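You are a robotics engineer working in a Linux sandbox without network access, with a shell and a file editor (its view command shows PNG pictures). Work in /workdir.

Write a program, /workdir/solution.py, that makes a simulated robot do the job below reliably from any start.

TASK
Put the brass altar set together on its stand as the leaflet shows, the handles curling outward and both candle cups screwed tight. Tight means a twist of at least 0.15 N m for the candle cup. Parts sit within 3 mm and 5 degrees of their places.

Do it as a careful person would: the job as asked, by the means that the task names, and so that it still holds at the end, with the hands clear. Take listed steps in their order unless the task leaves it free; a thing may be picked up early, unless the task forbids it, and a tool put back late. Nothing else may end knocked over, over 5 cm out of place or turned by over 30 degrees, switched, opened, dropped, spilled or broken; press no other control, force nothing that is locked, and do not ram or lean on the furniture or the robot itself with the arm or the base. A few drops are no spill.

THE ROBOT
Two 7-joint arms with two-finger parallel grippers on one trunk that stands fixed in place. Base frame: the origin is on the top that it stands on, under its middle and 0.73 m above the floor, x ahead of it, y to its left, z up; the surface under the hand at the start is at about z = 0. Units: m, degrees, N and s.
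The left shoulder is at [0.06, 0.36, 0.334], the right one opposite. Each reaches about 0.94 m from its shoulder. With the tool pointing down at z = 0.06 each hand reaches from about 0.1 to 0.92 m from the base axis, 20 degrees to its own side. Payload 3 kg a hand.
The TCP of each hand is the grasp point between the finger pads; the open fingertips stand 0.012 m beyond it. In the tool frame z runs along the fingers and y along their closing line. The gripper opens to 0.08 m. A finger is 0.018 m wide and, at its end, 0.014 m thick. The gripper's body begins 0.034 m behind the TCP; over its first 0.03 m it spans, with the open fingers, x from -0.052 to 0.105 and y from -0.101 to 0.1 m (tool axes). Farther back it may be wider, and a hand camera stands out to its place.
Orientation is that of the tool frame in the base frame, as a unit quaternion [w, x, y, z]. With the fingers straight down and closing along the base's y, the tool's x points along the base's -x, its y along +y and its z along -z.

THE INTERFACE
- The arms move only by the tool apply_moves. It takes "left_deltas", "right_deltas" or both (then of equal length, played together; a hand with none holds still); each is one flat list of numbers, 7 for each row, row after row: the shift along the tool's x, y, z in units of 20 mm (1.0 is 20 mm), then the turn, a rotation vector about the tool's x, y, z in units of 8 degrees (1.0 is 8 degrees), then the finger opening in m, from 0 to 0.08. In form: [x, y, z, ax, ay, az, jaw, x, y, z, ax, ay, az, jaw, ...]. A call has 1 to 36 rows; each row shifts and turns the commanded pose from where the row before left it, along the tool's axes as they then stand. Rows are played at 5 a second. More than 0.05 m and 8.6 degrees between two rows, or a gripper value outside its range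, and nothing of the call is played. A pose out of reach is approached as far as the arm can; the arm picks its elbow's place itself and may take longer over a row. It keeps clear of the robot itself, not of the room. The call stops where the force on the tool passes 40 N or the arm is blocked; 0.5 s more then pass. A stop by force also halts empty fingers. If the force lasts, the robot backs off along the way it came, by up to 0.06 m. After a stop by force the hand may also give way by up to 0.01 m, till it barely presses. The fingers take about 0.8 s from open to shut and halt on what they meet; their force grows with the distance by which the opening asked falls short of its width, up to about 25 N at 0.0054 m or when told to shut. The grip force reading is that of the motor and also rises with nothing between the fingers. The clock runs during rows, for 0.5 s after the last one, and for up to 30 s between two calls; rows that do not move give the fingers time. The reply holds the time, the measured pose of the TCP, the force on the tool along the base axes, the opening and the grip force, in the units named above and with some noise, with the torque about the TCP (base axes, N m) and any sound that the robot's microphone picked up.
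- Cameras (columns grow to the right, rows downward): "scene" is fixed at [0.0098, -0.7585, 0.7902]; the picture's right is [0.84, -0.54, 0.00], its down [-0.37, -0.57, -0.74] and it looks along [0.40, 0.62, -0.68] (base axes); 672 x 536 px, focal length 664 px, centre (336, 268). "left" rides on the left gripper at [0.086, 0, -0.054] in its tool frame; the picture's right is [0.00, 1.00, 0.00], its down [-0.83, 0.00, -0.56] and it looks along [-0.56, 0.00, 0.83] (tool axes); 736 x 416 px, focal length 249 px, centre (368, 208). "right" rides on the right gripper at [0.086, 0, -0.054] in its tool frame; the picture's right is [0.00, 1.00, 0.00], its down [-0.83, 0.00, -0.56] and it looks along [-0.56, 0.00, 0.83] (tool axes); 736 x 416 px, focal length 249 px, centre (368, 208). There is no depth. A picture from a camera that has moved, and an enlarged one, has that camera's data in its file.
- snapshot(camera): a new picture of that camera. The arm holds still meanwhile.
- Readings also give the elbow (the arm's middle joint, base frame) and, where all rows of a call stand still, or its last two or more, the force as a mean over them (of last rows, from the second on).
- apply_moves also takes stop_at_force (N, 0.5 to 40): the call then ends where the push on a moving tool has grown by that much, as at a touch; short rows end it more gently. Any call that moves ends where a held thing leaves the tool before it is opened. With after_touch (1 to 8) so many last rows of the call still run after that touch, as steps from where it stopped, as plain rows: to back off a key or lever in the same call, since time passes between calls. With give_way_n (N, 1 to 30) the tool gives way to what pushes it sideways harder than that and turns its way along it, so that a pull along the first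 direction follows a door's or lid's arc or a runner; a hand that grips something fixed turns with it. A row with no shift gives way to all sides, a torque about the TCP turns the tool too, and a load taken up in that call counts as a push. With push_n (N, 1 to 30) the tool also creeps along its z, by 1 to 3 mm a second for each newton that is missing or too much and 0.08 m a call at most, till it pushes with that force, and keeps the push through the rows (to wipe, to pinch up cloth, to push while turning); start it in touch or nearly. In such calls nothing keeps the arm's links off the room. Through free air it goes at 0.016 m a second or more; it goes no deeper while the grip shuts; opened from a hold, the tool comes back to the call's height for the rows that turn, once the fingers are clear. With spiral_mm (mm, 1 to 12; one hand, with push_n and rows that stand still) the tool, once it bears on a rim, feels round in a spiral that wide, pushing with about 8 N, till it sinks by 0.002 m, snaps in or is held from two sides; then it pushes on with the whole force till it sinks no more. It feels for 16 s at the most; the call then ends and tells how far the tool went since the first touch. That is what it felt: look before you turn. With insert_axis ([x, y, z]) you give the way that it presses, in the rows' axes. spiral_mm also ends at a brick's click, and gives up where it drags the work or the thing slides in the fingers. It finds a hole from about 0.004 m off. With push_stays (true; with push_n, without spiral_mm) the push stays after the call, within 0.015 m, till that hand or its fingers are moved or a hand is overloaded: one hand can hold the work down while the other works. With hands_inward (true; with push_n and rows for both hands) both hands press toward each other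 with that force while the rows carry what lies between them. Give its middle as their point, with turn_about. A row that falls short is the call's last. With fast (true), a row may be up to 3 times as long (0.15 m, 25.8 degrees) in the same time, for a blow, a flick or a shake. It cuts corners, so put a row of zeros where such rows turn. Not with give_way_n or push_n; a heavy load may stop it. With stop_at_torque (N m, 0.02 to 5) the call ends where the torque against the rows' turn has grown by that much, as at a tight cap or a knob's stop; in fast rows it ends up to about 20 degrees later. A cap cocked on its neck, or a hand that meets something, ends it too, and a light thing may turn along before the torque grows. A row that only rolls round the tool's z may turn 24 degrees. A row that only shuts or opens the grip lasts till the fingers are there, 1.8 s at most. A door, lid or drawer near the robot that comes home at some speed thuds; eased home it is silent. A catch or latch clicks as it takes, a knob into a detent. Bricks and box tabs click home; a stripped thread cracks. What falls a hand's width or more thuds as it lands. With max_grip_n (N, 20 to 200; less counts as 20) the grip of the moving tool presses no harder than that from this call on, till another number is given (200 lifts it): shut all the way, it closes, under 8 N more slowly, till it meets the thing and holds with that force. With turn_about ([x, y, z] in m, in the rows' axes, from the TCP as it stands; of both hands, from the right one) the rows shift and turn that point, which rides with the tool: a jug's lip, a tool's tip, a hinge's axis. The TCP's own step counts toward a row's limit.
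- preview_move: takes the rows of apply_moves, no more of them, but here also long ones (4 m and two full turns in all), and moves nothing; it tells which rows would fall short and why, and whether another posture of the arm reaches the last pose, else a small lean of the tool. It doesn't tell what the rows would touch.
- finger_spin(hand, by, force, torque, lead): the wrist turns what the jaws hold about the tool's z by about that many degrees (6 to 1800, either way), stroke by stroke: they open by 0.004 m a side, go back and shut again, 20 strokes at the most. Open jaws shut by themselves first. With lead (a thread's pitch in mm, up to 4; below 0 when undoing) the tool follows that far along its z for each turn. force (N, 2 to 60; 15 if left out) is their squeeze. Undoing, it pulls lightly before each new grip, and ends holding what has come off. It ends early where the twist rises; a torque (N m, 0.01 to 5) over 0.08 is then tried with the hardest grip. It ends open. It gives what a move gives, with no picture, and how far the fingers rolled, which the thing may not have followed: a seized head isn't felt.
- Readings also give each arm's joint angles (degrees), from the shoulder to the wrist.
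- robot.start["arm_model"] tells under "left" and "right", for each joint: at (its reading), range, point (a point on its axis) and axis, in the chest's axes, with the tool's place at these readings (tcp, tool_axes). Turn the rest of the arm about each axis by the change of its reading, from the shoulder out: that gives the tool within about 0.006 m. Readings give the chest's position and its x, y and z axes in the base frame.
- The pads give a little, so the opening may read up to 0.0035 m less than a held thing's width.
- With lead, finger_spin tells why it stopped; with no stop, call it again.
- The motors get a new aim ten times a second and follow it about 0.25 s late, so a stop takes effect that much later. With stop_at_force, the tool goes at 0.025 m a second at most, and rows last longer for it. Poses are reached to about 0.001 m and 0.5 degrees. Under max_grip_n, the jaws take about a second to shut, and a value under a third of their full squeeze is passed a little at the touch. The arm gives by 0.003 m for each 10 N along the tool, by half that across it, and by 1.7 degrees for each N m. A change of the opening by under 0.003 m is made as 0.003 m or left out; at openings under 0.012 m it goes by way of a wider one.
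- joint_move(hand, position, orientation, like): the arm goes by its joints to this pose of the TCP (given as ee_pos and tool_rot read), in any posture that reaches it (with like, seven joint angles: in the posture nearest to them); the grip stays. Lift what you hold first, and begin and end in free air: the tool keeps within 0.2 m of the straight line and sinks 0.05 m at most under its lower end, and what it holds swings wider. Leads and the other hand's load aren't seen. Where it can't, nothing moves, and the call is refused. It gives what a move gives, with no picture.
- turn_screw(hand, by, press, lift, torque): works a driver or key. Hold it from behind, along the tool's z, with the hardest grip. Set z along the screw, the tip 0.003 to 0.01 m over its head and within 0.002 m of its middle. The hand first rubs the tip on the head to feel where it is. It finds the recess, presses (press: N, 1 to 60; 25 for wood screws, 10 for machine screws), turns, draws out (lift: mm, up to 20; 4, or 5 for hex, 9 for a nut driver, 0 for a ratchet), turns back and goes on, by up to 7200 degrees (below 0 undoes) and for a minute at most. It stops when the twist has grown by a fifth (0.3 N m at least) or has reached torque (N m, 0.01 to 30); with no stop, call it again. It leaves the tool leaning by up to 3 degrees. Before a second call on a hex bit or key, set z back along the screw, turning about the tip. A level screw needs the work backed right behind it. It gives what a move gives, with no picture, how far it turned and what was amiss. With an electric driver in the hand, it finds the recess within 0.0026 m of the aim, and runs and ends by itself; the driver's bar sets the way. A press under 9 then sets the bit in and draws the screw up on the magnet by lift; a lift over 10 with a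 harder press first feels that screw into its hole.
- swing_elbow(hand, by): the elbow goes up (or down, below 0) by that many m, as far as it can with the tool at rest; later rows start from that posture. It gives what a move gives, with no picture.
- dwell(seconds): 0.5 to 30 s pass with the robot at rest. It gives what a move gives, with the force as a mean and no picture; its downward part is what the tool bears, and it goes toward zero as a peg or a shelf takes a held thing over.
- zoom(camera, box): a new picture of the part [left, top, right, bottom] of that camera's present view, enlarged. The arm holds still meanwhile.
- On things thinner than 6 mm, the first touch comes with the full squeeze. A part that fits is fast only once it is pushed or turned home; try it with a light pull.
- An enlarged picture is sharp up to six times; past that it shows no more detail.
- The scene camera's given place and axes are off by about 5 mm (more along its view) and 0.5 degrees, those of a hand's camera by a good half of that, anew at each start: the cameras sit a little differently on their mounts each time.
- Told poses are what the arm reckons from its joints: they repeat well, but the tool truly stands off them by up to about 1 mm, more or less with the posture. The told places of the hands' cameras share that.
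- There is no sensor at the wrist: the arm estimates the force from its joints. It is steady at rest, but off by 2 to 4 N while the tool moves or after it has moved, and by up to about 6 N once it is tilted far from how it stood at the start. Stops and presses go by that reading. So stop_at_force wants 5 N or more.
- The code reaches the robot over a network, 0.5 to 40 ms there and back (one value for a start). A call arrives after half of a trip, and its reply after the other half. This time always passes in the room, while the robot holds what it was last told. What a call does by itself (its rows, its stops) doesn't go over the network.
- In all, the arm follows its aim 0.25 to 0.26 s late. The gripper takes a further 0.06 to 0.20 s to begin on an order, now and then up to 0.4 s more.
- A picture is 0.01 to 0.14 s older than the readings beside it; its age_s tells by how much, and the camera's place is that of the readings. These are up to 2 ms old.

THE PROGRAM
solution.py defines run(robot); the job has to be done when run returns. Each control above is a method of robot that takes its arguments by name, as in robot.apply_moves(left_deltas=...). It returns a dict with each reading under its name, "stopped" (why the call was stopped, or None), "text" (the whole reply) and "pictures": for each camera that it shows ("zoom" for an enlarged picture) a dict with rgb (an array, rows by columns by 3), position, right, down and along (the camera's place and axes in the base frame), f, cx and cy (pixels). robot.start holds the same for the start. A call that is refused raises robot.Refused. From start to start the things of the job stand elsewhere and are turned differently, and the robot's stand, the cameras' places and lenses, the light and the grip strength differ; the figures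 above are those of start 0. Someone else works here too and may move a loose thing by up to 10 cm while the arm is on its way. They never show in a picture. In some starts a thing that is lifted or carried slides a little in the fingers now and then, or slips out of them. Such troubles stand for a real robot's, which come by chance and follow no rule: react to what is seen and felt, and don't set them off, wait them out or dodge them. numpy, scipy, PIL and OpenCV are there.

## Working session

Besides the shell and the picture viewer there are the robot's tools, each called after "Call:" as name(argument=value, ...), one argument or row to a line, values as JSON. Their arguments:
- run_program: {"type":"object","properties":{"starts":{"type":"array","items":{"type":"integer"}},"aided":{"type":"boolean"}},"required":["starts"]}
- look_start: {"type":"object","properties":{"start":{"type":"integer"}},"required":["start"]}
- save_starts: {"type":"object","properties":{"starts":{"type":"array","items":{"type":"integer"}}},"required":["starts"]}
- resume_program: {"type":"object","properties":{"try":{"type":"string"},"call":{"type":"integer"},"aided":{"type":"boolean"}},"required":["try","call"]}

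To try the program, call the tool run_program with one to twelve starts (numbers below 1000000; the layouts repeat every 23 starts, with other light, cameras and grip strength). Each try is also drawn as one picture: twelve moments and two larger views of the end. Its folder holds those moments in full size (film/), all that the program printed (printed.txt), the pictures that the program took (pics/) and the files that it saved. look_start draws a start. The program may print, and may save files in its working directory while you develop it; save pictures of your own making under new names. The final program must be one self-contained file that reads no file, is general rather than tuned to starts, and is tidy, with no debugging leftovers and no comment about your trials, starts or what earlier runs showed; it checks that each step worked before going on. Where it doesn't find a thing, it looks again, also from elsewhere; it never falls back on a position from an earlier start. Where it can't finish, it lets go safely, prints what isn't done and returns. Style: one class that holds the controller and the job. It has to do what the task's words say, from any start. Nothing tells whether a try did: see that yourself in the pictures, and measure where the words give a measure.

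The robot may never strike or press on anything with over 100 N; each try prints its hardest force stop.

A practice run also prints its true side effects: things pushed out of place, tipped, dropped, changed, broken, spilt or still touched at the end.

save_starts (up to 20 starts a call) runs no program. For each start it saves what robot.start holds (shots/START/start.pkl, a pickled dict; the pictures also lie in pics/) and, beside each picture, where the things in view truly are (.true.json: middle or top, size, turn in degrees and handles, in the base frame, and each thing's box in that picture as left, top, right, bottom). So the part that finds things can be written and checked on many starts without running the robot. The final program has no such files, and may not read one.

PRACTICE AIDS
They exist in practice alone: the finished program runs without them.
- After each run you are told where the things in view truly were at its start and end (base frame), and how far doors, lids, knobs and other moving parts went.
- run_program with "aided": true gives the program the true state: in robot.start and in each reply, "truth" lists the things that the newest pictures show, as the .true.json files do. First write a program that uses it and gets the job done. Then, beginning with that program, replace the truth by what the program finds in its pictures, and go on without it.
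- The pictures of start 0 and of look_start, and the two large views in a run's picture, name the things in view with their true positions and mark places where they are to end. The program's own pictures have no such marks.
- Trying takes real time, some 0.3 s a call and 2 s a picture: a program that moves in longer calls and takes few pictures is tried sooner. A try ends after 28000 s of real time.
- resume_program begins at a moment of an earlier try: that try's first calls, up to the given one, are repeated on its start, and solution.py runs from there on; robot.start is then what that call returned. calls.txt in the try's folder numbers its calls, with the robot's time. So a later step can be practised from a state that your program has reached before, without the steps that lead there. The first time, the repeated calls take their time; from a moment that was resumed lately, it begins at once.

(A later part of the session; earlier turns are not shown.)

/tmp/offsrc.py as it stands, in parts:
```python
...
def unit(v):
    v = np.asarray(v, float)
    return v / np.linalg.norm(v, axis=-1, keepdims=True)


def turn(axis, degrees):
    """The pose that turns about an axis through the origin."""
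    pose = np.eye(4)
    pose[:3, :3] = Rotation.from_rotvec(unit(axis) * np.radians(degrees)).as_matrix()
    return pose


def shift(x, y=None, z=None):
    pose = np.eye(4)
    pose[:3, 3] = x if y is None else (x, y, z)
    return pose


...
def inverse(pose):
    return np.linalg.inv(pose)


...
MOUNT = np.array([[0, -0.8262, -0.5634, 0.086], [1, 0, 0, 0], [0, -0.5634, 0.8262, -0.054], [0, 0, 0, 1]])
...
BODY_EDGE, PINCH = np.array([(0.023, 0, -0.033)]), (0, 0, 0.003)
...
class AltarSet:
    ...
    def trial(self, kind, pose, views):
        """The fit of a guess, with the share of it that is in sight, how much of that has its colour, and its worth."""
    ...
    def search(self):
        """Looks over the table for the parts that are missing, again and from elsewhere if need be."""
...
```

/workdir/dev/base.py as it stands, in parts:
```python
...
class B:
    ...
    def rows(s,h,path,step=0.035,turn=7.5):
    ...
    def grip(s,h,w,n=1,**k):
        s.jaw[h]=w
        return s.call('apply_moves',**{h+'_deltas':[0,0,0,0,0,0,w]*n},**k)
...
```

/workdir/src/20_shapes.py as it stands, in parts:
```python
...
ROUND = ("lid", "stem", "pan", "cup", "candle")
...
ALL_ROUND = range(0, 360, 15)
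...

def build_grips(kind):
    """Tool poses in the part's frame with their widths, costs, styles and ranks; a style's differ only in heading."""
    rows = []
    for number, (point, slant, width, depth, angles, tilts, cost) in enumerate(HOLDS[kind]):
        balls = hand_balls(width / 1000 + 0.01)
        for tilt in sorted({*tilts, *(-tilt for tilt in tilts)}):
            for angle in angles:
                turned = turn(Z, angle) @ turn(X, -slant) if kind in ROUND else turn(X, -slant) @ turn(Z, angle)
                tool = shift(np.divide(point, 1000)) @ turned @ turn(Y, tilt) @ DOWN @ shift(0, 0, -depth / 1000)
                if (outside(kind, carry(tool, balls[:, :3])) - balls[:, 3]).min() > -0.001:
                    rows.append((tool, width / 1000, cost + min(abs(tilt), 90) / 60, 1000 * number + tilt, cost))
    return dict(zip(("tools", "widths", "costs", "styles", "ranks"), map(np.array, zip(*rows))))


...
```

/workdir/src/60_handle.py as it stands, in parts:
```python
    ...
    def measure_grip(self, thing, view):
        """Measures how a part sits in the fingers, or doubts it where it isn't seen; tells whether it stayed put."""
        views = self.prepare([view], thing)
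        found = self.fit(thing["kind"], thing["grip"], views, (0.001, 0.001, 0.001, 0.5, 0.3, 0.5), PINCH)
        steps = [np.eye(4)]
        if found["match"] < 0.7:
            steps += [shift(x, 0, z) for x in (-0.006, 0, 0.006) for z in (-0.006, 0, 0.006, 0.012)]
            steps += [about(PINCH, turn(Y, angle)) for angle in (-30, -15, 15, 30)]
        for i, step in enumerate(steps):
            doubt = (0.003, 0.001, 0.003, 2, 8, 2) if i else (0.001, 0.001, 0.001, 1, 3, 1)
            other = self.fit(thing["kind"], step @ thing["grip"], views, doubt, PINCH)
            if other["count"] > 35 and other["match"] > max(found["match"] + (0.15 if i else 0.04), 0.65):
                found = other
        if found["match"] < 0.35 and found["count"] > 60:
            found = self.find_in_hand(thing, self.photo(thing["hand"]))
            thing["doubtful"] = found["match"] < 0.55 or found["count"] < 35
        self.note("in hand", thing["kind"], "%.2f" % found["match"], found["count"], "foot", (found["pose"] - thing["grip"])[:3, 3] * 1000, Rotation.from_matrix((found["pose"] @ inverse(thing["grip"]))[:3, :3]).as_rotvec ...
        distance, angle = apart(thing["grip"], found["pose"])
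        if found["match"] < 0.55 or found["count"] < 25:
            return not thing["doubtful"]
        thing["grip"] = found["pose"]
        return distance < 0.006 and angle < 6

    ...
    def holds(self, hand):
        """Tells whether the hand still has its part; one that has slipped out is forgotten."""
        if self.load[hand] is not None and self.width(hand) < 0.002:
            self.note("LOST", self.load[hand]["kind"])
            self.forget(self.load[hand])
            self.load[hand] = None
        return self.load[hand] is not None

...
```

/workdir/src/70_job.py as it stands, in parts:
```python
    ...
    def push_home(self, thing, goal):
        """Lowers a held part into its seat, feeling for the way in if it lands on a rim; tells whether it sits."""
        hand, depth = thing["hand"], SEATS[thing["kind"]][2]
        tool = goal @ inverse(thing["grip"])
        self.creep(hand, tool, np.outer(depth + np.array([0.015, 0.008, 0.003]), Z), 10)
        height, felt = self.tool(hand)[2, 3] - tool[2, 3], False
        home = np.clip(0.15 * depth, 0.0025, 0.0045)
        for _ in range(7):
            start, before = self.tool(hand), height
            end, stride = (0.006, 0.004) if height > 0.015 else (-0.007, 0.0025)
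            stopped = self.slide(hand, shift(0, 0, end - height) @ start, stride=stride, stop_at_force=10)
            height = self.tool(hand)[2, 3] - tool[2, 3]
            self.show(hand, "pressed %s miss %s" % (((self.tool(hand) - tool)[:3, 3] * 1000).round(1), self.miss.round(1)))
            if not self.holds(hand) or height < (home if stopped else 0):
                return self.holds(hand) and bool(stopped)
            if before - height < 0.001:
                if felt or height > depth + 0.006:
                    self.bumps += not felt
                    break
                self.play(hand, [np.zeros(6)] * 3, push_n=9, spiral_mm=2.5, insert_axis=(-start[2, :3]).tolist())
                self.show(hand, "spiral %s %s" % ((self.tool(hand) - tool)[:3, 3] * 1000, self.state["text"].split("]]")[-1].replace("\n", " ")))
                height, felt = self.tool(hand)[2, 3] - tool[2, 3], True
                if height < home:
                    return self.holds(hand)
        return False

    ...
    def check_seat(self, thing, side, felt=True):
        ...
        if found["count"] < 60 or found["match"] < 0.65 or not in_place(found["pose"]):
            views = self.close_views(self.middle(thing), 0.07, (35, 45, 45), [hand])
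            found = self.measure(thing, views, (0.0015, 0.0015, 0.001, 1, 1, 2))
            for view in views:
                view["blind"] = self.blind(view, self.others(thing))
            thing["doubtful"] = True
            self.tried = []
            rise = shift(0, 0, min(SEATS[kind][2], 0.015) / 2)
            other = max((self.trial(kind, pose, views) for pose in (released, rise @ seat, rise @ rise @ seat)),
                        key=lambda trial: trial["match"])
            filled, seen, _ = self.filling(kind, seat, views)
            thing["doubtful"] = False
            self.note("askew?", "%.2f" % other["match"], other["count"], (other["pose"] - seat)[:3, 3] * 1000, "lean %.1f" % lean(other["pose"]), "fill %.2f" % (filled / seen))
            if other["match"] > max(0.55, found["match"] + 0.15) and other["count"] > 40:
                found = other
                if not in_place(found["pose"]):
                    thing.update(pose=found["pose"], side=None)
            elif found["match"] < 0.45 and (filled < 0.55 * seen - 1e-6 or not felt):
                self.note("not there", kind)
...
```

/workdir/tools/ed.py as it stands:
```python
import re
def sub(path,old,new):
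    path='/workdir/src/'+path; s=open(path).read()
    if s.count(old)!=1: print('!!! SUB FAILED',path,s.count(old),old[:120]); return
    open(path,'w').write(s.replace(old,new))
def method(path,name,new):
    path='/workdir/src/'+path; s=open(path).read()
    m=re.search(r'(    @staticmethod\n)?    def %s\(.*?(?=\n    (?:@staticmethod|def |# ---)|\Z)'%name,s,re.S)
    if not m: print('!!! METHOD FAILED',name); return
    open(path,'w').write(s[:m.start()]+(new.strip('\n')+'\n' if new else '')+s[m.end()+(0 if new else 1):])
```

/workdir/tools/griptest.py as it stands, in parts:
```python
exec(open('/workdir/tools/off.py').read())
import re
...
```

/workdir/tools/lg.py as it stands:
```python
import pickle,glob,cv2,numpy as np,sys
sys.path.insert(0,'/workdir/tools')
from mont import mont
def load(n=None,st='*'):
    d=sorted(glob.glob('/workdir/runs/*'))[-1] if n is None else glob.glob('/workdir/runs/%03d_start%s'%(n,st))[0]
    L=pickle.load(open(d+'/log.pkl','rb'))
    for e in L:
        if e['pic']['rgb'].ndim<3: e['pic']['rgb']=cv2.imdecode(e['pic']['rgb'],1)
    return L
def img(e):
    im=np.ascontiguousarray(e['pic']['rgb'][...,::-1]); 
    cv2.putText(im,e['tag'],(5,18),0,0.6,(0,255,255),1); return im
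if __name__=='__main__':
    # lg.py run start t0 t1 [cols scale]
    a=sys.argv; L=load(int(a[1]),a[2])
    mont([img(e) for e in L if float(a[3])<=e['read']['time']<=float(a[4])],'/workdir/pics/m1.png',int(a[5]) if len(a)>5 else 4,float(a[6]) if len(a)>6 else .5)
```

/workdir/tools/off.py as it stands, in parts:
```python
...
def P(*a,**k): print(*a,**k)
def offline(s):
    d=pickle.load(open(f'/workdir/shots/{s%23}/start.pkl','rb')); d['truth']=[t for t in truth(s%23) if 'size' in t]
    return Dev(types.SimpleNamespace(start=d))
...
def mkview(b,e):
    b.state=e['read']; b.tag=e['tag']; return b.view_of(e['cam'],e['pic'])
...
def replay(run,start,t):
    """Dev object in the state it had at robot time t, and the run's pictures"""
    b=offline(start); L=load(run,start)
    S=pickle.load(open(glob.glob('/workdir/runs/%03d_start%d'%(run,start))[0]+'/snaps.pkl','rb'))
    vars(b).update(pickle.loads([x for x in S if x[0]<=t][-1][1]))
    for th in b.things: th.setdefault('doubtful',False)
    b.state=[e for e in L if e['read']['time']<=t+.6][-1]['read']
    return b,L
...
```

View /workdir/pics/m1.png

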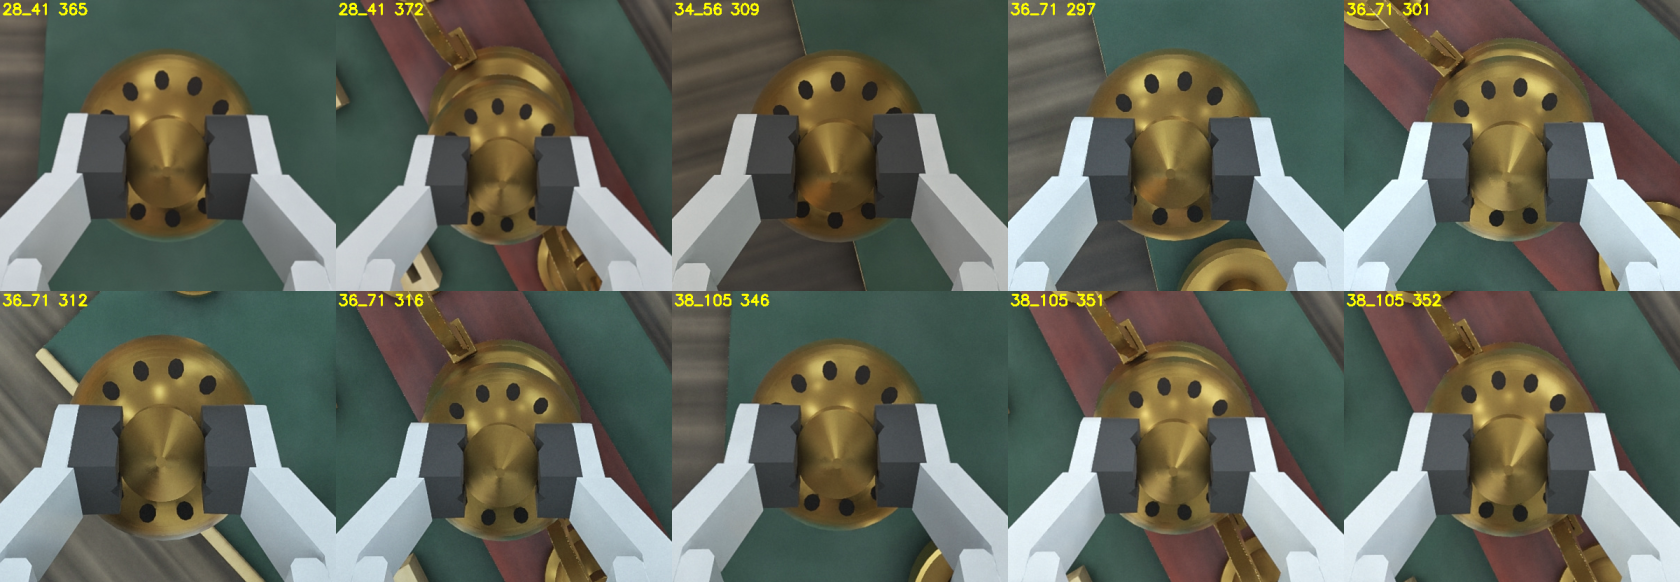

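```bash
cd /workdir
cat src/50_find.py; grep -A16 "approach cup left 1075\|approach cup right 1075" runs/034_start49/out.txt | cut -c1-150 | tail -9
```

```text
    # ------------------------------------------------------------ finding things

    @staticmethod
    def grid(centre, half, step):
        """Points of a level grid about a centre; its rows run along y and its columns along x."""
        xs, ys = (step * np.arange(-round(h / step), round(h / step) + 1) for h in half)
        return centre + np.stack(np.broadcast_arrays(xs[None], ys[:, None], 0.0), -1)

    def flatten(self, view, image, grid, hidden):
        """An image laid onto a grid, and where on the grid it is not hidden."""
        pixels = self.project(view, grid)[0]
        return self.sample(image, pixels), self.sample(hidden, pixels, 255) < 64

    def find_board(self, views):
        """The pose of the felt board, with its origin 34.5 mm short of the felt's middle, or None."""
        grid = self.grid((0.4, 0, BOARD), (0.35, 0.8), 0.002)
        votes = np.zeros((2, *grid.shape[:2]))
        for view in views:
            felt, seen = self.flatten(view, (view["red"] < -0.08).astype(np.float32), grid, self.cover(view, [], 1.0))
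            votes += felt * seen, seen
        felt = ndimage.binary_opening(votes[0] > 0.5 * votes[1] + 0.01, iterations=2)
        labels, count = ndimage.label(felt)
        if not count:
            return None
        points = grid[labels == 1 + np.bincount(labels[felt] - 1).argmax()][:, :2]
        centre, size, angle = cv2.minAreaRect(points.astype(np.float32))
        if np.abs(np.sort(size) - (0.309, 0.86)).max() > 0.025:
            return None
        return shift(*centre, BOARD) @ turn(Z, (angle + 45) % 90 - 45) @ shift(-0.0345, 0, 0)

    def find_leaflet(self, views):
        """The pose of the leaflet that leans behind the board, from the bright edges of its face."""
        behind = self.board @ shift(0.305, 0, -BOARD)
        face = self.grid((0.15, 0, 0), (0.08, 0.36), 0.002)
        steps = np.zeros(len(face))
        for view in views:
            light, seen = self.flatten(view, np.log(view["rgb"][..., 2] + 20), carry(behind @ FACE, face),
                                       self.cover(view, [], 1.0))
            step = ndimage.correlate1d(np.where(seen, light, np.nan), [-1, -1, -1, 0, 1, 1, 1], axis=0)
            steps += np.nan_to_num(step).sum(1)
        width = round(0.42 / 0.002)
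        offset = face[(steps[:-width] - steps[width:]).argmax(), 0, 1] + 0.21
        return behind @ shift(0, offset, 0)

    @staticmethod
    def colour(view, kind):
        """How much each pixel looks like a part of this kind, from 0 to 1."""
        if kind == "candle":
            return np.clip((view["red"] - 0.33) / 0.15, 0, 1)
        return np.clip((view["yellow"] - 0.002 * np.maximum(view["rgb"][..., 2] - 70, 0) - 0.27) / 0.2, 0, 1)

    @staticmethod
    def hits(view, frame, low, high, rounding=0.001):
        """The mask of the pixels that look at a rectangle with rounded corners in the x-y plane of a frame."""
        camera = inverse(frame) @ view["pose"]
        rows, columns = np.indices(view["red"].shape, np.float32)
        rays = np.dstack([columns - view["centre"][0], rows - view["centre"][1], np.full_like(rows, view["f"])])
        rays = rays @ camera[:3, :3].T
        reach = -camera[2, 3] / (rays[..., 2:] + 1e-9)
        points = camera[:2, 3] + rays[..., :2] * reach
        beyond = points - np.clip(points, np.add(low, rounding), np.subtract(high, rounding))
        return (np.linalg.norm(beyond, axis=2) < rounding) & (reach[..., 0] > 0)

    def blind(self, view, known):
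        """The mask of where a view can't show a loose part: off the table, at known things and behind the robot."""
        mask = self.cover(view, known, 1.0)
        mask[~self.hits(view, self.board @ shift(0, 0, -BOARD), *TABLE, 0.1)] = 255
        mask[self.hits(view, self.leaflet["pose"] @ FACE, (0, -0.21), (0.31, 0.21))] = 255
        return widen(mask)

    def spots(self, views, kinds):
        """Points on the table at which the views agree on the colour of these kinds, the largest patch first."""
        level = self.grid((0.08, 0, 0), (0.31, 0.59), 0.003)
        grid = carry(self.board, np.array([level + z * Z for z in (-0.008, 0.003, 0.015, 0.03, 0.045)]))
        votes = np.zeros((2, *grid.shape[:3]))
        for view in views:
            tint = widen(np.max([self.colour(view, kind) for kind in kinds], 0), 1)
            tint, seen = self.flatten(view, tint, grid.reshape(-1, *level.shape[1:]), view["blind"])
            votes += np.reshape([tint * seen, seen], votes.shape)
        filled = (votes[0] > 0.75 * votes[1]) & (votes[1] > 1.5)
        labels, count = ndimage.label(filled.any(0), np.ones((3, 3)))
        patches = sorted((grid[filled & (labels == i + 1)] for i in range(count)), key=len, reverse=True)
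        return [patch.mean(0) for patch in patches if len(patch) > 12]

    def best_views(self, views, point, most=5):
        """The sharpest views of a point that look at it from different sides."""
        rated = []
        for view in views:
            pixels, depth = self.project(view, self.grid(point, (0.02, 0.02), 0.01))
            clear = (self.sample(view["blind"], pixels, 255) < 64).mean()
            if clear > 0.5:
                rated.append((depth.mean() / view["f"] / clear, unit(view["pose"][:3, 3] - point), view))
        chosen = []
        for _, side, view in sorted(rated, key=lambda entry: entry[0]):
            if side[2] > 0.4 and all(side @ other < 0.965 for other, _ in chosen):
                chosen.append((side, view))
        return [view for _, view in chosen[:most]]

    def guesses(self, kind, point, views, reach):
        """For each way to turn a part: how well its silhouette suits the views near a point, and at which pose."""
        step, solid = 0.0015, SOLIDS[kind]
        half = round((1.3 * np.linalg.norm(solid["half"]) + 0.012) / step)
        span = round(reach / step)
        places = self.grid(np.r_[point[:2], BOARD - 0.001], [span * step] * 2, step)
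        barred = np.zeros((3, *places.shape[:2]), bool)
        barred[0] = outside("board", carry(inverse(self.board), places)) > 0.025
        barred[1] = (np.abs(carry(inverse(self.board), places)[..., :2] - (0.04, 0)) < (0.135, 0.405)).all(2)
        barred[2] = kind == "stand" or outside("plinth", carry(inverse(self.stand["pose"]), places)) > 0.01
        levels = {}
        found = []
        for turned in attitudes(kind):
            centred = turned @ shift(-solid["middle"])
            height = round(BOARD - lowest(kind, centred) + (PROFILES[kind][0][1] / 1000 if kind == "stand" else 0), 3)
            centre = np.r_[point[:2], height]
            if height not in levels:
                grid = self.grid(centre, [(half + span) * step] * 2, step)
                flats = [self.flatten(view, self.colour(view, kind), grid, view["blind"]) for view in views]
                levels[height] = [((2 * tint - 1) * seen).astype(np.float32) for tint, seen in flats]
            scores = np.zeros((3, 2 * span + 1, 2 * span + 1))
            for view, flat in zip(views, levels[height]):
                eye = view["pose"][:3, 3] - centre
                shadow = np.zeros((2 * half + 1,) * 2, np.uint8)
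                for piece in SHAPES[kind]:
                    corners = carry(centred, piece[::2] if len(piece) > 8 else piece)
                    cast = eye[:2] + (corners[:, :2] - eye[:2]) * eye[2] / np.maximum(eye[2] - corners[:, 2:], 0.02)
                    cv2.fillConvexPoly(shadow, cv2.convexHull((8 * (cast / step + half)).astype(np.int32)), 1, shift=3)
                fringe = widen(shadow) - shadow
                score = cv2.matchTemplate(flat, np.float32(shadow - 0.7 * fringe), cv2.TM_CCORR) * unit(eye)[2]
                for i, drop in enumerate((0, BOARD, -PLINTH)):
                    scores[i] += ndimage.shift(score, -eye[1::-1] * drop / eye[2] / step, order=0)
            scores[barred] = -np.inf
            i, row, column = np.unravel_index(scores.argmax(), scores.shape)
            place = centre + (step * (column - span), step * (row - span), (0, -BOARD, PLINTH)[i])
            found.append((scores.max(), kind, shift(place) @ centred))
        return sorted(found, key=lambda guess: -guess[0])

    def filling(self, kind, pose, views):
        """The areas (m2) of a part's silhouettes: what has its colour, what is in sight, and all of them."""
        areas = np.full(3, 1e-9)
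        for view in views:
            inside = self.paint(view, kind, pose) > 0
            seen = inside & (view["blind"] == 0)
            pixel_size = self.project(view, pose[:3, 3])[1] / view["f"]
            areas += np.array([self.colour(view, kind)[seen].sum(), seen.sum(), inside.sum()]) * pixel_size ** 2
        return areas

    def likelihood(self, kind, pose):
        """How well a pose agrees with a part at rest, from 0.5 if it is sunk into the board or the table to 1."""
        points = carry(pose, SOLIDS[kind]["skin"])
        gap = min(points[:, 2].min(), *(outside(thing["kind"], carry(inverse(thing["pose"]), points)).min()
                                        for thing in self.things if thing["kind"] in ("board", "plinth")))
        return np.interp(gap, (-0.005, -0.0025, 0.004, 0.007), (0.5, 1, 1, 0.8))

    def trial(self, kind, pose, views):
        """The fit of a guess, with the share of it that is in sight, how much of that has its colour, and its worth."""
        prepared = self.prepare(views, dict(kind=kind, pose=pose, hand=None))
        found = self.fit(kind, pose, prepared, (0.004, 0.004, 0.004, 15, 15, 15), reach=0.004)
        found = self.fit(kind, found["pose"], prepared, (0.003, 0.003, 0.003, 10, 10, 10), reach=0.002)
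        filled, seen, whole = self.filling(kind, found["pose"], views)
        worth = (2 * filled - seen) * (0.3 + found["match"]) * self.likelihood(kind, found["pose"])
        self.tried.append((-worth, "%s%.0f %.0f/%.2f/%.2f" % (kind, lean(found["pose"]), (2 * filled - seen) * 1e6 / 2.25, found["match"], seen / whole)))
        return dict(found, kind=kind, sight=seen / whole, fill=filled / seen, worth=worth)

    def identify(self, kinds, point, views, reach=0.035, expected=()):
        """The part that best explains what the views show at a point, with the measures of its fit."""
        guesses = [guess for kind in kinds for guess in self.guesses(kind, point, views, reach)[:4]]
        guesses.sort(key=lambda guess: -guess[0])
        self.tried = []
        fits = [self.trial(kind, pose, views) for i, (score, kind, pose) in enumerate(guesses[:7])
                if not i or score > 0.7 * guesses[0][0]]
        fits += [self.trial(thing["kind"], thing["pose"], views) for thing in expected]
        best = max(fits, key=lambda found: found["worth"])
        if best["match"] < 0.45 < min(best["fill"], best["sight"]):
            fits += [self.trial(kind, pose, views) for score, kind, pose in guesses[7:] if score > 0.6 * guesses[0][0]]
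            best = max(fits, key=lambda found: found["worth"])
        if best["match"] < 0.5 < best["fill"] or best["kind"] == "censer" and lean(best["pose"]) > 15:
            middle = SOLIDS[best["kind"]]["middle"]
            fits += [self.trial(best["kind"], best["pose"] @ about(middle, turn(axis, angle)), views)
                     for axis in (X, Y, Z) for angle in (-20, 20)]
        self.tried = [text for _, text in sorted(self.tried)]
        return max(fits, key=lambda found: found["worth"])

    def visit(self, hand, point, bearing, dip, distance):
        """Brings a camera to look at a point about so; tells whether it got there."""
        ways = [(turned, steeper, farther, roll) for turned in (0, 20, -20, 40, -40) for steeper in (0, 12)
                for farther in (0, 0.06) for roll in (0, 180)]
        goals = [self.aim(point, bearing + turned, min(90, dip + steeper), distance + farther, roll)
                 for turned, steeper, farther, roll in ways]
        return self.work_with(hand) and self.reach(hand, goals, np.abs(ways) @ (0.015, 0.03, 6, 0)) is not None

    def close_views(self, point, size, dips=(88, 52, 52), hands=None, turned=0):
        """Enlarged views of a point from several sides."""
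        views = []
        hands = hands or sorted(HANDS, key=lambda hand: np.linalg.norm(self.arms[hand]["points"][0] - point)
                                - 0.35 * (hand == self.working))
        for hand in hands:
            first = heading(point - self.arms[hand]["points"][0]) + turned + self.rng.uniform(-15, 15)
            for bearing in first + np.array([0, 55, -55, 180, 120, -120]):
                if len(views) < len(dips) and self.visit(hand, point, bearing, dips[len(views)], 0.24):
                    views.append(self.photo(hand, [point], size))
        return views

    def place_room(self, views):
        """Notes the board, the furniture and the leaflet as views show them; tells whether they show the board."""
        board = self.find_board(views)
        if board is None:
            return False
        self.things = [thing for thing in self.things if thing["kind"] not in ("board", "furniture", "leaflet")]
        self.board = self.add("board", board)["pose"]
        self.add("furniture", board)
        self.leaflet = self.add("leaflet", self.find_leaflet(views))
        return True

    def find_room(self):
        """Finds the board from high above, and so what stands around it."""
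        self.add("mast", np.eye(4))
        unknown = self.add("unknown", shift(0.35, 0, 0.3))
        for hand in HANDS:
            self.slide(hand, shift(0, 0, max(0.02, 0.42 - self.tool(hand)[2, 3])) @ self.tool(hand), stride=0.04)
        views = []
        for x, dip in ((0.38, 88), (0.3, 70), (0.48, 70)):
            for hand, y in (("left", 0.08), ("left", 0.42), ("right", -0.08), ("right", -0.42)):
                if self.visit(hand, (x, y, 0), 0, dip, 0.46):
                    views.append(self.photo(hand))
            if self.place_room(views):
                unknown["pose"] = self.board @ shift(-0.05, 0, 0.15)
                return views
        return None

    def find_stand(self, views):
        """The pose of the stand near the board's middle, or None."""
        point = self.board[:3, 3] + 0.04 * Z
        for view in views:
            view["blind"] = self.blind(view, [])
        views = self.best_views(views, point)
        found = self.identify(["stand"], point, views, reach=0.12) if views else None
        return tidy("stand", found["pose"]) if found and found["fill"] > 0.6 else None

    def calibrate(self, hand):
        """Measures how a camera sits on its hand from views of the stand; gives the wide views taken meanwhile."""
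        wide, close = [], []
        for bearing, dip in ((0, 88), (180, 55), (0, 50), (90, 55), (-90, 55)):
            if self.visit(hand, self.stand["pose"][:3, 3] + 0.04 * Z, bearing, dip, 0.28):
                wide.append(self.photo(hand))
                close.append(self.photo(hand, self.skin(self.stand), 0.03))
        found = self.fit("stand", self.stand["pose"], self.prepare(close, self.stand), (0.01, 0.01, 0.003, 0.3, 0.3, 3),
                         reach=0.006, calibrate=True)
        self.note("calibrated", hand, len(close), "%.2f" % found["match"], found["pose"][:3, 3], found["mount"][:3, 3] * 1000)
        if len(close) < 3 or found["match"] < 0.65:
            return None
        self.mount[hand] = self.mount[hand] @ found["mount"]
        self.move_stand(tidy("stand", found["pose"]) @ inverse(self.stand["pose"]))
        return wide

    def side_views(self, hand, turned=0):
        """Wide views of the table on a hand's side of the stand."""
        side = 1 if hand == "left" else -1
        point = carry(self.board, np.array([(0.08, side * 0.36, 0.02)]))[0]
        return [self.photo(hand) for bearing, dip in ((0, 88), (0, 55), (side * 90, 55), (180, 60))
                if self.visit(hand, point, bearing + turned, dip, 0.32)]

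    def survey(self):
        """Finds the board, the stand and the parts; tells whether the first two were found."""
        views = self.find_room()
        if views is None:
            return False
        for hand in ("right", "left"):
            for attempt in range(3):
                if attempt or self.stand is None:
                    self.relocate_stand(views if not attempt else None)
                wide = self.calibrate(hand) if self.stand else None
                if wide:
                    break
            else:
                return False
            views += wide + self.side_views(hand)
        self.things = [thing for thing in self.things if thing["kind"] != "unknown"]
        self.take_stock(views)
        return True

    def move_stand(self, move):
        """Moves the stand and all that sits on it in the robot's picture of the room."""
        for thing in (self.stand, self.stand["holder"], *(thing for thing in self.things if thing["side"] is not None)):
            thing["pose"] = move @ thing["pose"]

    def relocate_stand(self, views=None):
        """Finds the stand, from new views unless some are given."""
        point = self.board[:3, 3] + 0.04 * Z
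        views = views or [self.photo(self.working) for bearing, dip in ((0, 88), (0, 60), (180, 65))
                          if self.visit(self.working, point, bearing + self.rng.uniform(-30, 30), dip, 0.4)]
        pose = self.find_stand(views)
        if pose is not None and self.stand is None:
            self.stand = self.add("stand", pose)
        elif pose is not None:
            self.move_stand(pose @ inverse(self.stand["pose"]))

    def missing(self):
        return [kind for kind, count in PARTS.items() if sum(thing["kind"] == kind for thing in self.things) < count]

    def take_stock(self, views):
        """Notes the missing parts that wide views show, and looks more closely at those that aren't clear."""
        for view in views:
            view["pose"] = view["tool"] @ self.mount[view["hand"]]
        self.place_room(views)
        for view in views:
            view["blind"] = self.blind(view, self.things)
        for family in (["candle"], [kind for kind in PARTS if kind != "candle"]):
            kinds = [kind for kind in family if kind in self.missing()]
            done = []
            while kinds and len(done) < 14:
                points = [point for point in self.spots(views, kinds) if self.best_views(views, point)
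                          and all(np.linalg.norm(point - other) > 0.02 for other in done)]
                if not points:
                    break
                done.append(points[0])
                chosen = self.best_views(views, points[0])
                found = self.identify(kinds, points[0], chosen)
                self.note("spot", points[0].round(3), found["kind"], "%.2f %.2f" % (found["match"], found["fill"]), len(chosen), *self.tried[:3])
                thing = self.add(found["kind"], tidy(found["kind"], found["pose"]))
                thing["doubtful"] = found["match"] < 0.45 or found["sight"] < 0.55 or len(chosen) < 3
                for view in views:
                    view["blind"] |= widen(self.paint(view, thing["kind"], thing["pose"]))
        self.settle_doubts()
        for kind, count in PARTS.items():
            if sum(thing["kind"] == kind for thing in self.things) > count:
                for thing in self.loose(kind):
                    self.inspect(thing)

    def settle_doubts(self):
        for thing in self.loose(*PARTS):
            if thing["doubtful"]:
                self.inspect(thing)

    def loose(self, *kinds):
        """The parts of these kinds that are neither held nor seated."""
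        return [thing for thing in self.things
                if thing["kind"] in kinds and thing["side"] is None and not thing["hand"]]

    def search(self):
        """Looks over the table for the parts that are missing, again and from elsewhere if need be."""
        for turned in (0, 45, -45):
            views = []
            for hand in sorted(HANDS, key=lambda hand: hand != self.working):
                if self.missing():
                    views += [self.photo(hand) for bearing, dip in ((0, 88), (0, 60), (180, 60))
                              if self.visit(hand, self.board[:3, 3] + 0.05 * X, bearing + turned, dip, 0.38)]
                    views += self.side_views(hand, turned)
                    self.audit(views)
                    self.settle_doubts()
                    self.take_stock(views)
        self.lost = self.missing()

    def audit(self, views):
        """Doubts loose parts that views don't show in their places, once a place; tells whether any is in doubt."""
        fixed = [thing for thing in self.things
                 if thing["kind"] in WOODEN or thing["side"] is not None or thing["hand"]]
        views = [dict(view, blind=self.blind(view, fixed)) for view in views]
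        for thing in self.loose(*PARTS):
            point = self.middle(thing)
            filled, seen, _ = self.filling(thing["kind"], thing["pose"], self.best_views(views, point, 3))
            if seen > 2e-4 and filled < 0.25 * seen and all(np.linalg.norm(point - old) > 0.01 for old in self.alarms):
                self.note("gone", thing["kind"], point, filled / seen)
                self.alarms.append(point)
                thing["doubtful"] = True
        return any(thing["doubtful"] for thing in self.things)

    def inspect(self, thing):
        """Looks closely at a loose part and notes it anew; gives it, or None where no part is seen there."""
        thing["doubtful"] = True
        kinds = [kind for kind, count in PARTS.items() if (kind == "candle") == (thing["kind"] == "candle")
                 and sum(other["kind"] == kind and other["side"] is not None for other in self.things) < count]
        point, views, found = self.middle(thing), [], dict(match=0, count=0, fill=0, sight=0)
        for turned in (0, 90, -90):
            size = 0.1 if turned or thing["kind"] == "censer" else 0.07
            views = views[-3:] + self.close_views(point, size, turned=turned)
            for view in views:
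                view["blind"] = self.blind(view, self.others(thing, thing["holder"]))
            if len(views) > 1:
                found = self.identify(kinds, point, views, expected=[thing])
                self.note("inspect", thing["kind"], point.round(3), len(views), found["kind"], "%.2f %.2f" % (found["match"], found["fill"]), found["pose"][:3, 3], "lean %.1f" % lean(found["pose"]), *self.tried[:3])
                if found["match"] > 0.5 and found["sight"] > 0.4 or found["fill"] < 0.4 or found["sight"] < 0.15:
                    break
                point = self.middle(found)
        self.forget(thing)
        outlined = found["match"] > 0.65 and found["count"] > 40
        if found["match"] < 0.3 or found["fill"] < 0.6 or found["sight"] < 0.3 and not outlined:
            return None
        return self.add(found["kind"], tidy(found["kind"], found["pose"]))
[624 1011] measure pan 1.00 66 [-0.389 -0.546 -0.009] 0.0
[628 1017] pressed [0.3 0.1 5. ] miss [-0.2  0.2  0.7] left [0.295 0.267 0.189] F [2.0, 1.2, 1.4] w 0.027 q [ 11   4   1 143  11  94   7] stopped in r
[629 1019] pressed [0.4 0.1 5. ] miss [-0.2  0.2  0.7] left [0.295 0.267 0.189] F [2.5, 1.7, 2.2] w 0.027 q [ 11   4   1 143  11  94   7] stopped in r
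[637 1038] spiral [-2.488 -0.089 -4.375]  stopped in row 3 (left hand): it sank and bears again, or is held from two sides; the commanded pose is now 
[640 1041] measure cup 1.00 65 [ 0.031 -0.289  0.08 ] 0.0
[640 1041] seat cup 1 [ 0.024 -0.297  0.08 ] lean 0.0
[650 1048] approach cup right 0 open 0.0465 cost 0.8
[652 1050] measure cup 1.00 68 [ 1.229  0.448 -0.149] 0.0
[658 1054] at grip None [-0.01  -0.029  0.117]
```

```bash
cd /workdir; grep -n "PINCH =\|MOUNT\b.*=\|CUP_TILTS =\|SIDEWAYS =\|SPARE.* =" src/*.py; cat > /tmp/e.py <<'E'
exec(open('/workdir/tools/ed.py').read())
sub('20_shapes.py','''def build_grips(kind):''','''def end_on(kind, grip):
    """Tells whether the hand's camera looks along the axis of a round part in the fingers, so that no lean shows."""
    return kind in ROUND and abs(unit(MOUNT[:3, 3] - PINCH) @ grip[:3, 2]) > 0.93


def build_grips(kind):''')
sub('20_shapes.py','''                    rows.append((tool, width / 1000, cost + min(abs(tilt), 90) / 60, 1000 * number + tilt, cost))''',
'''                    extra = min(abs(tilt), 90) / 60 + 2 * (kind == "cup" and end_on(kind, inverse(tool)))
                    rows.append((tool, width / 1000, cost + extra, 1000 * number + tilt, cost))''')
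sub('60_handle.py','''        for i, step in enumerate(steps):
            doubt =''','''        if found["match"] > 0.4 and end_on(thing["kind"], thing["grip"]):
            steps = []
        for i, step in enumerate(steps):
            doubt =''')
sub('60_handle.py','''            if other["count"] > 35 and other["match"] > max(found["match"] + (0.15 if i else 0.04), 0.65):''',
'''            if other["match"] > max(found["match"] + (0.15 if i else 0.04), 0.65, 50 / max(other["count"], 1)):''')
E
python3 /tmp/e.py; cat > /tmp/t5.py <<'E'
exec(open('/workdir/tools/off.py').read())
import re
cases=[(28,30),(28,45),(32,27),(32,36),(34,49),(34,68),(36,82),(36,85),(38,105),(28,33),(28,41),(34,56),(36,71),(36,73),(34,46),(35,53)]
for run,st in cases:
    f=glob.glob('/workdir/runs/%03d_start%d/out.txt'%(run,st))[0]
    S=pickle.load(open(f.replace('out.txt','snaps.pkl'),'rb')); L=load(run,st); b=offline(st)
    style=None; n=0
    for l in open(f):
        m=re.search(r'approach (\w+) (\w+) (-?\d+)',l)
        if m: kind,hand,style=m.group(1),m.group(2),int(m.group(3)); n=0
        m=re.search(r'\[(\d+) \d+\] in hand (\w+) ([\d.]+) (\d+) foot \[(.*?)\] \[(.*?)\]',l)
        if m and (kind,style) in (('cup',60),('cup',75),('cup',1075),('lid',45),('lid',60),('stem',1060)):
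            n+=1
            if n>2: continue
            t=int(m.group(1)); e=min((e for e in L if e['cam']==hand),key=lambda e:abs(e['read']['time']-t))
            if n==1:
                snap=[x for x in S if x[0]<e['read']['time']-.3][-1]
                vars(b).update(pickle.loads(snap[1]))
                for th in b.things: th.setdefault('doubtful',False)
                th=b.load[hand]
                if th is None: P('no load'); n=9; continue
            out=[]; b.note=lambda *a: out.append(a)
            b.photo=lambda *a:v
            v=mkview(b,e); b.measure_grip(th,v); a=out[-1]
            P(run,st,t,kind,style,end_on(kind,th['grip']),a[2],a[3],a[5].round(1),a[6][1].round(1),'| was',m.group(3),np.array(m.group(5).split(),float).round(1),m.group(6).split()[1])
E
python3 /tmp/t5.py
```

```text
src/10_head.py:77:MOUNT = np.array([[0, -0.8262, -0.5634, 0.086], [1, 0, 0, 0], [0, -0.5634, 0.8262, -0.054], [0, 0, 0, 1]])
src/10_head.py:78:MOUNT[:3, :3] = Rotation.from_matrix(MOUNT[:3, :3]).as_matrix()
src/10_head.py:102:BODY_EDGE, PINCH = np.array([(0.023, 0, -0.033)]), (0, 0, 0.003)
src/20_shapes.py:149:SPARE, WEAK = 2, 5
src/20_shapes.py:152:CUP_TILTS = (0, 15, 30, 40, 50, 60, 75, 90, 105, 120, 130, 140, 150)
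src/20_shapes.py:153:SIDEWAYS = (45, 60, 75, 90, 105, 120, 135)
28 30 481 stem 1060 True 1.00 126 [-0.4  0.2  0.3] 0.1 | was 1.00 [-0.4  0.2  0.3] 0.068
28 30 484 stem 1060 True 1.00 76 [-0.1  0.  -0. ] 0.0 | was 1.00 [-0.1  0.  -0. ] 0.001
28 30 621 stem 1060 True 0.83 124 [0.4 0.2 0.4] -0.0 | was 0.85 [0.4 0.2 0.4] -0.017
28 30 627 stem 1060 True 1.00 68 [0.1 0.  0. ] -0.0 | was 1.00 [0.1 0.  0. ] -0.003
28 30 940 cup 75 True 0.54 107 [0.5 0.3 0.3] -0.0 | was 0.59 [0.5 0.2 0.3] -0.012
28 30 947 cup 75 True 1.00 18 [ 0.2 -0.1  0.2] -0.0 | was 1.00 [ 0. -0.  0.] -0.
28 45 362 lid 45 True 0.89 136 [-0.5  0.3 -0.3] -0.0 | was 0.86 [-0.5  0.3 -0.3] -0.023
28 45 368 lid 45 True 0.35 46 [ 0.  -0.   0.1] 0.0 | was 0.80 [-7.3  0.1  4.6] -1.809
28 45 658 cup 60 True 1.00 90 [ 0.3 -0.5 -0.3] 0.0 | was 1.00 [ 0.3 -0.5 -0.3] 0.005
28 45 666 cup 60 True 1.00 29 [ 0.1 -0.1  0.1] -0.0 | was 1.00 [ 0.1 -0.1  0.1] -0.001
32 27 335 lid 45 True 0.82 137 [-0.   0.  -0.4] -0.0 | was 0.82 [-0.   0.  -0.4] -0.022
32 27 342 lid 45 True 0.31 42 [-0.  0. -0.] -0.0 | was 0.40 [-0.  0. -0.] -0.002
32 27 798 cup 75 True 0.48 64 [ 0.1 -0.   0.1] -0.0 | was 1.00 [-1.2  0.2  9.6] 12.172
32 27 810 cup 75 True 1.00 46 [ 0.2 -0.1  0.2] -0.0 | was 0.85 [ 0.1 -0.   0.1] -0.
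32 36 346 lid 45 True 0.74 138 [ 0.1 -0.3  0.2] 0.0 | was 0.74 [ 0.1 -0.3  0.2] 0.01
32 36 352 lid 45 True 0.50 44 [ 0.1 -0.   0.3] 0.0 | was 0.70 [-4.   0.3  2.5] 3.324
32 36 767 cup 75 True 0.51 91 [ 0.3 -0.5  0.2] -0.0 | was 0.51 [ 0.3 -0.5  0.2] -0.001
32 36 774 cup 75 True 1.00 48 [ 0.3 -0.5  0.3] -0.0 | was 1.00 [ 0.3 -0.5  0.3] -0.001
34 49 387 stem 1060 True 0.86 125 [-0.  -0.4 -0.1] 0.0 | was 0.86 [-0.  -0.4 -0.1] 0.006
34 49 390 stem 1060 True 1.00 87 [ 0.  -0.1 -0.2] 0.0 | was 1.00 [ 0.  -0.  -0.2] 0.003
34 49 615 cup 1075 True 0.58 83 [-0.  -0.2 -0.1] -0.0 | was 0.89 [ 0.7 -0.1  8.8] 13.092
34 49 624 cup 1075 True 1.00 55 [ 0.1 -0.   0. ] -0.0 | was 0.88 [-0.2 -0.1 -0.2] -0.001
34 68 328 lid 45 True 0.75 135 [-0.1 -0.1 -0.1] -0.0 | was 0.77 [-0.1 -0.  -0.1] -0.007
34 68 334 lid 45 True 0.38 47 [ 0.1 -0.1  0.2] 0.0 | was 0.34 [ 0.1 -0.1  0.3] 0.016
34 68 608 cup 60 True 1.00 88 [ 0.3 -0.1 -0.4] 0.0 | was 1.00 [ 0.3 -0.1 -0.4] 0.006
34 68 615 cup 60 True 0.00 0 [0. 0. 0.] 0.0 | was 0.00 [0. 0. 0.] -0.
36 82 316 lid 45 True 0.77 137 [ 0.2 -0.9 -0.2] -0.0 | was 0.77 [ 0.2 -0.9 -0.2] -0.005
36 82 322 lid 45 True 0.40 43 [-0. -0. -0.] -0.0 | was 0.73 [-3.5 -0.   3.1] 4.195
36 82 742 cup 75 True 0.55 93 [-0.1 -0.3 -0.2] -0.0 | was 0.55 [-0.2 -0.3 -0.2] -0.
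36 82 748 cup 75 True 1.00 45 [-0.2 -0.3 -0.2] 0.0 | was 1.00 [-0.2 -0.3 -0.2] 0.001
36 85 633 cup 75 True 0.50 92 [-0.4  0.7 -0.4] 0.0 | was 1.00 [1.2 0.5 6.5] 12.338
36 85 643 cup 75 True 0.51 92 [-0.4  0.8 -0.4] 0.0 | was 1.00 [-0.   0.2  0. ] -0.003
38 105 346 lid 45 True 0.80 137 [0.2 0.1 0.1] 0.0 | was 0.81 [0.2 0.1 0.1] 0.006
38 105 351 lid 45 True 0.48 42 [0.  0.  0.1] 0.0 | was 0.68 [-7.3  0.3  4.5] -1.957
38 105 606 cup 75 True 0.51 92 [0.1 0.2 0.1] -0.0 | was 1.00 [ 7.5  0.1 16.9] 30.824
38 105 614 cup 75 True 0.07 45 [ 0. -0.  0.] 0.0 | was 1.00 [ 0.1 -0.   0.2] -0.
38 105 858 cup 60 True 1.00 87 [ 0.4 -0.1 -0.4] 0.0 | was 1.00 [ 0.4 -0.1 -0.4] 0.009
38 105 866 cup 60 True 1.00 37 [-0.1 -0.  -0.1] 0.0 | was 1.00 [-0.1 -0.  -0.1] 0.002
28 33 572 lid 45 True 0.69 134 [-0.   0.2  0. ] -0.0 | was 0.98 [1.4 0.3 0.3] 8.464
28 33 577 lid 45 True 0.79 43 [0.4 0.2 0.8] 0.0 | was 0.91 [-0.   0.1  0. ] -0.016
28 41 366 lid 45 True 0.65 136 [-0.4  0.1 -0.3] -0.0 | was 1.00 [0.6 0.2 0.5] 8.279
28 41 372 lid 45 True 0.82 44 [0. 0. 0.] 0.0 | was 0.75 [-4.  -0.   2.1] 3.452
34 56 309 lid 45 True 0.65 136 [-0.4 -0.  -0.2] -0.0 | was 0.99 [ 1.2 -0.   0. ] 8.903
34 56 315 lid 45 True 0.84 43 [0.4 0.1 0.8] 0.1 | was 0.95 [0. 0. 0.] 0.007
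36 71 297 lid 45 True 0.97 137 [ 0.4  0.1 -0.5] -0.0 | was 0.97 [ 0.4  0.1 -0.5] -0.015
36 71 301 lid 45 True 0.37 46 [ 0.2 -0.1  0.3] 0.0 | was 0.78 [-7.2  0.5  4.7] -1.775
36 73 313 lid 45 True 0.86 138 [ 0.2  0.1 -0.4] -0.0 | was 0.86 [ 0.2  0.1 -0.4] -0.017
36 73 318 lid 45 True 0.97 69 [-0.6 -0.1  7.9] -7.8 | was 0.97 [-0.6 -0.1  7.9] -7.81
34 46 584 stem 1060 True 0.61 114 [-0.2 -0.4 -0.1] 0.0 | was 1.00 [ 1.  -0.1  2.1] 2.169
34 46 592 stem 1060 True 0.97 114 [ 0.1  0.  -0.2] -0.0 | was 0.95 [0. 0. 0.] 0.024
35 53 631 stem 1060 True 0.62 122 [-0.2 -0.1 -0.1] 0.0 | was 1.00 [ 1.4 -0.2  4.3] 3.959
35 53 638 stem 1060 True 0.97 120 [ 0.1  0.1 -0.1] -0.0 | was 0.86 [ 0.1 -0.  -0.1] 0.004
```

```bash
cd /workdir; cat > /tmp/e.py <<'E'
exec(open('/workdir/tools/ed.py').read())
sub('60_handle.py','0.65, 50 / max(other["count"], 1)):','0.65, 60 / max(other["count"], 1)):')
sub('70_job.py','''                return self.holds(hand) and bool(stopped)
''','''                return self.holds(hand) and bool(stopped) and height > -0.003
''')
sub('70_job.py','''                if height < home:
                    return self.holds(hand)
''','''                if height < home:
                    return self.holds(hand) and height > -0.003
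''')
sub('70_job.py','''            other = max((self.trial(kind, pose, views) for pose in (released, rise @ seat, rise @ rise @ seat)),
                        key=lambda trial: trial["match"])
''','''            poses = [released, rise @ seat, rise @ rise @ seat]
            if kind == "cup":
                poses += [seat @ turn(Z, angle) @ shift(0.016, 0, -0.003) for angle in ALL_ROUND]
            other = max((self.trial(kind, pose, views) for pose in poses),
                        key=lambda trial: trial["match"] * min(trial["count"], 60))
''')
E
python3 /tmp/e.py; grep -n "ALL_ROUND.* =\|FINE.* =" src/20_shapes.py; cat dev/e42.py; cat dev/full.py; cat dev/common.py | head -90; cat tools/callno.sh
```

```text
150:ALL_ROUND = range(0, 360, 15)
151:FINE, FINER = (*ALL_ROUND, -7.5, 7.5, 172.5, 187.5), np.arange(0, 360, 7.5)
def job(b):
    b.restore(34,53)
    steps=list(STEPS[5:8])
    b.assemble(steps)
    P('left',steps)
    b.visit('left',b.stand['pose'][:3,3]+.1*Z,0,50,.35); b.photo('left')
    b.work_with('right')
def job(b):
    b.run()
    if b.truth:
        b.visit('left',b.stand['pose'][:3,3]+.1*Z,0,50,.35); b.photo('left')
        P('TRUTH',[(t['name'].split()[-1],t['centre'],t['tilt']) for t in b.truth if kindof(t)])
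        b.work_with('right')

import pickle, time, builtins
_out=open('out.txt','w')
def P(*a,**k): builtins.print(*a,**k,file=_out,flush=True)
np.set_printoptions(precision=3,suppress=True,linewidth=200)
def dirn(az,el):
    a,e=np.radians([az,el]); return np.array([np.cos(a)*np.cos(e),np.sin(a)*np.cos(e),-np.sin(e)])
class Dev(AltarSet):
    def __init__(s,robot):
        s.snaps=[]; s.log=[]; s.tag=''; s.truth=robot.start.get('truth'); s.t0=time.time()
        pics=robot.start.setdefault('pictures',{})
        for h in HANDS:
            if h not in pics: pics[h]=robot.snapshot(camera=h)['pictures'][h]
        super().__init__(robot)
    def note(s,*a): s.tag=' '.join(map(str,a[:2]))[:20]; P('[%.0f %.0f]'%(s.state['time'],time.time()-s.t0),*a)
    def call(s,control,**k):
        s.snaps.append((s.state['time'],pickle.dumps({a:v for a,v in vars(s).items() if a not in('robot','state','log','snaps','t0','truth','arms','survey','loose')})))
        r=super().call(control,**k)
        if r.get('truth'):
            s.truth=r['truth']
        if r.get('pictures'):
            for c,p in r['pictures'].items():
                s.log.append(dict(pic=dict(p,rgb=cv2.imencode('.jpg',p['rgb'],[1,95,cv2.IMWRITE_JPEG_SAMPLING_FACTOR,cv2.IMWRITE_JPEG_SAMPLING_FACTOR_444])[1]),cam=k.get('camera'),tag='%.0f %s'%(s.state['time'],s.tag),truth=r.get('truth'),read={a:v for a,v in s.state.items() if a not in('pictures','truth','text')}))
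        return r
    def show(s,h,tag=''):
        r=s.state; T=s.tool(h)
        s.note(tag,h,T[:3,3],'F',r[h+'_force'],'w',r[h+'_grip_width'],'q',s.joints(h).round(0).astype(int),(r['stopped'] or '')[:90])
    def true(s,name,side=0):
        c=[t for t in s.truth if name in t['name']]
        c.sort(key=lambda t:-side*t['centre'][1]); return c[0]
    def zoomat(s,h,Pt,size,tag=''):
        s.tag=tag
        d=carry(inverse(s.tool(h)@MOUNT),np.array([Pt]))[0]
        u=368+248.8*d[0]/d[2]; v=208+248.8*d[1]/d[2]; hh=min(248.8*size/d[2]/2,208); w=hh*736/416
        u=np.clip(u,w,736-w); v=np.clip(v,hh,416-hh)
        return s.call('zoom',camera=h,box=[int(u-w),int(v-hh),int(u+w),int(v+hh)])['pictures']['zoom']
    def snap(s,h,tag=''):
        s.tag=tag; return s.call('snapshot',camera=h)['pictures'][h]
    def aimed(s,Pt,az,el,dist,roll=0):
        d=dirn(az,el); r=dirn(az+90,0); C=shift(np.array(Pt)-d*dist); C[:3,:3]=np.c_[r,np.cross(d,r),d]
        return C@turn(Z,roll)@inverse(MOUNT)
    def restore(s,n,start=None):
        import glob
        S=pickle.load(open(glob.glob('/workdir/runs/%03d_'%n+('*' if start is None else 'start%d'%start))[0]+'/snaps.pkl','rb'))
        t,d=[x for x in S if x[0]<=s.state['time']+.02][-1]
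        vars(s).update(pickle.loads(d)); s.note('restored',t)
    def shot_truth(s,n):
        import json
        s.truth=[t for c in('scene','left','right') for t in json.load(open(f'/workdir/shots/{n%23}/pics/000_{c}.true.json'))['things'] if 'size' in t]
    def true_room(s):
        seen=set()
        for t in s.truth:
            k=kindof(t); key=(t['name'],tuple(t.get('centre',())))
            if key in seen: continue
            seen.add(key)
            if 'leaflet' in t['name']: s.leaflet=s.add('leaflet',shift(t['centre'][0],t['centre'][1],0)@turn(Z,t['yaw']+90))
            if not k: continue
            th=s.add(k,tpose(t))
            if k=='stand':
                s.stand=th; s.board=th['pose'].copy()
                for o in('board','furniture'): s.add(o,s.board)
        s.add('mast',np.eye(4))
    def of(s,kind,side=0):
        return max((t for t in s.things if t['kind']==kind),key=lambda t:side*t['pose'][1,3])
def kindof(t): return {k:k for k in('stand','censer','lid','stem','pan','cup','candle','handle')}.get(t['name'].split()[-1])
def tpose(t):
    k=kindof(t); c=np.array(t['centre'])
    H=dict(censer=.103,lid=.055,stem=.066,pan=.018,cup=.036,candle=.075,handle=.07,stand=.146)[k]
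    if k=='stand': return shift(c[0],c[1],.012)
    if k=='censer': R=turn(Z,t['yaw']+90) if t['tilt']<10 else turn(Y,t['tilt'])
    elif k=='handle': return shift(c)@turn(Z,t['yaw']-90)@shift(0,-.007,-.035)
    else: R=turn(Z,t['yaw'])@turn(Y,t['tilt'])
    return shift(c)@R@shift(0,0,-H/2)
def run(robot):
    b=Dev(robot)
    try: job(b)
    finally:
        pickle.dump(b.log,open('log.pkl','wb'))
        b.call('dwell',seconds=.5); pickle.dump(b.snaps,open('snaps.pkl','wb'))
#!/bin/bash
# RUN START TIME
awk -v t=$3 '$2>=t-3 && $2<=t+1.5' /workdir/runs/$(printf %03d $1)_start$2/calls.txt
```

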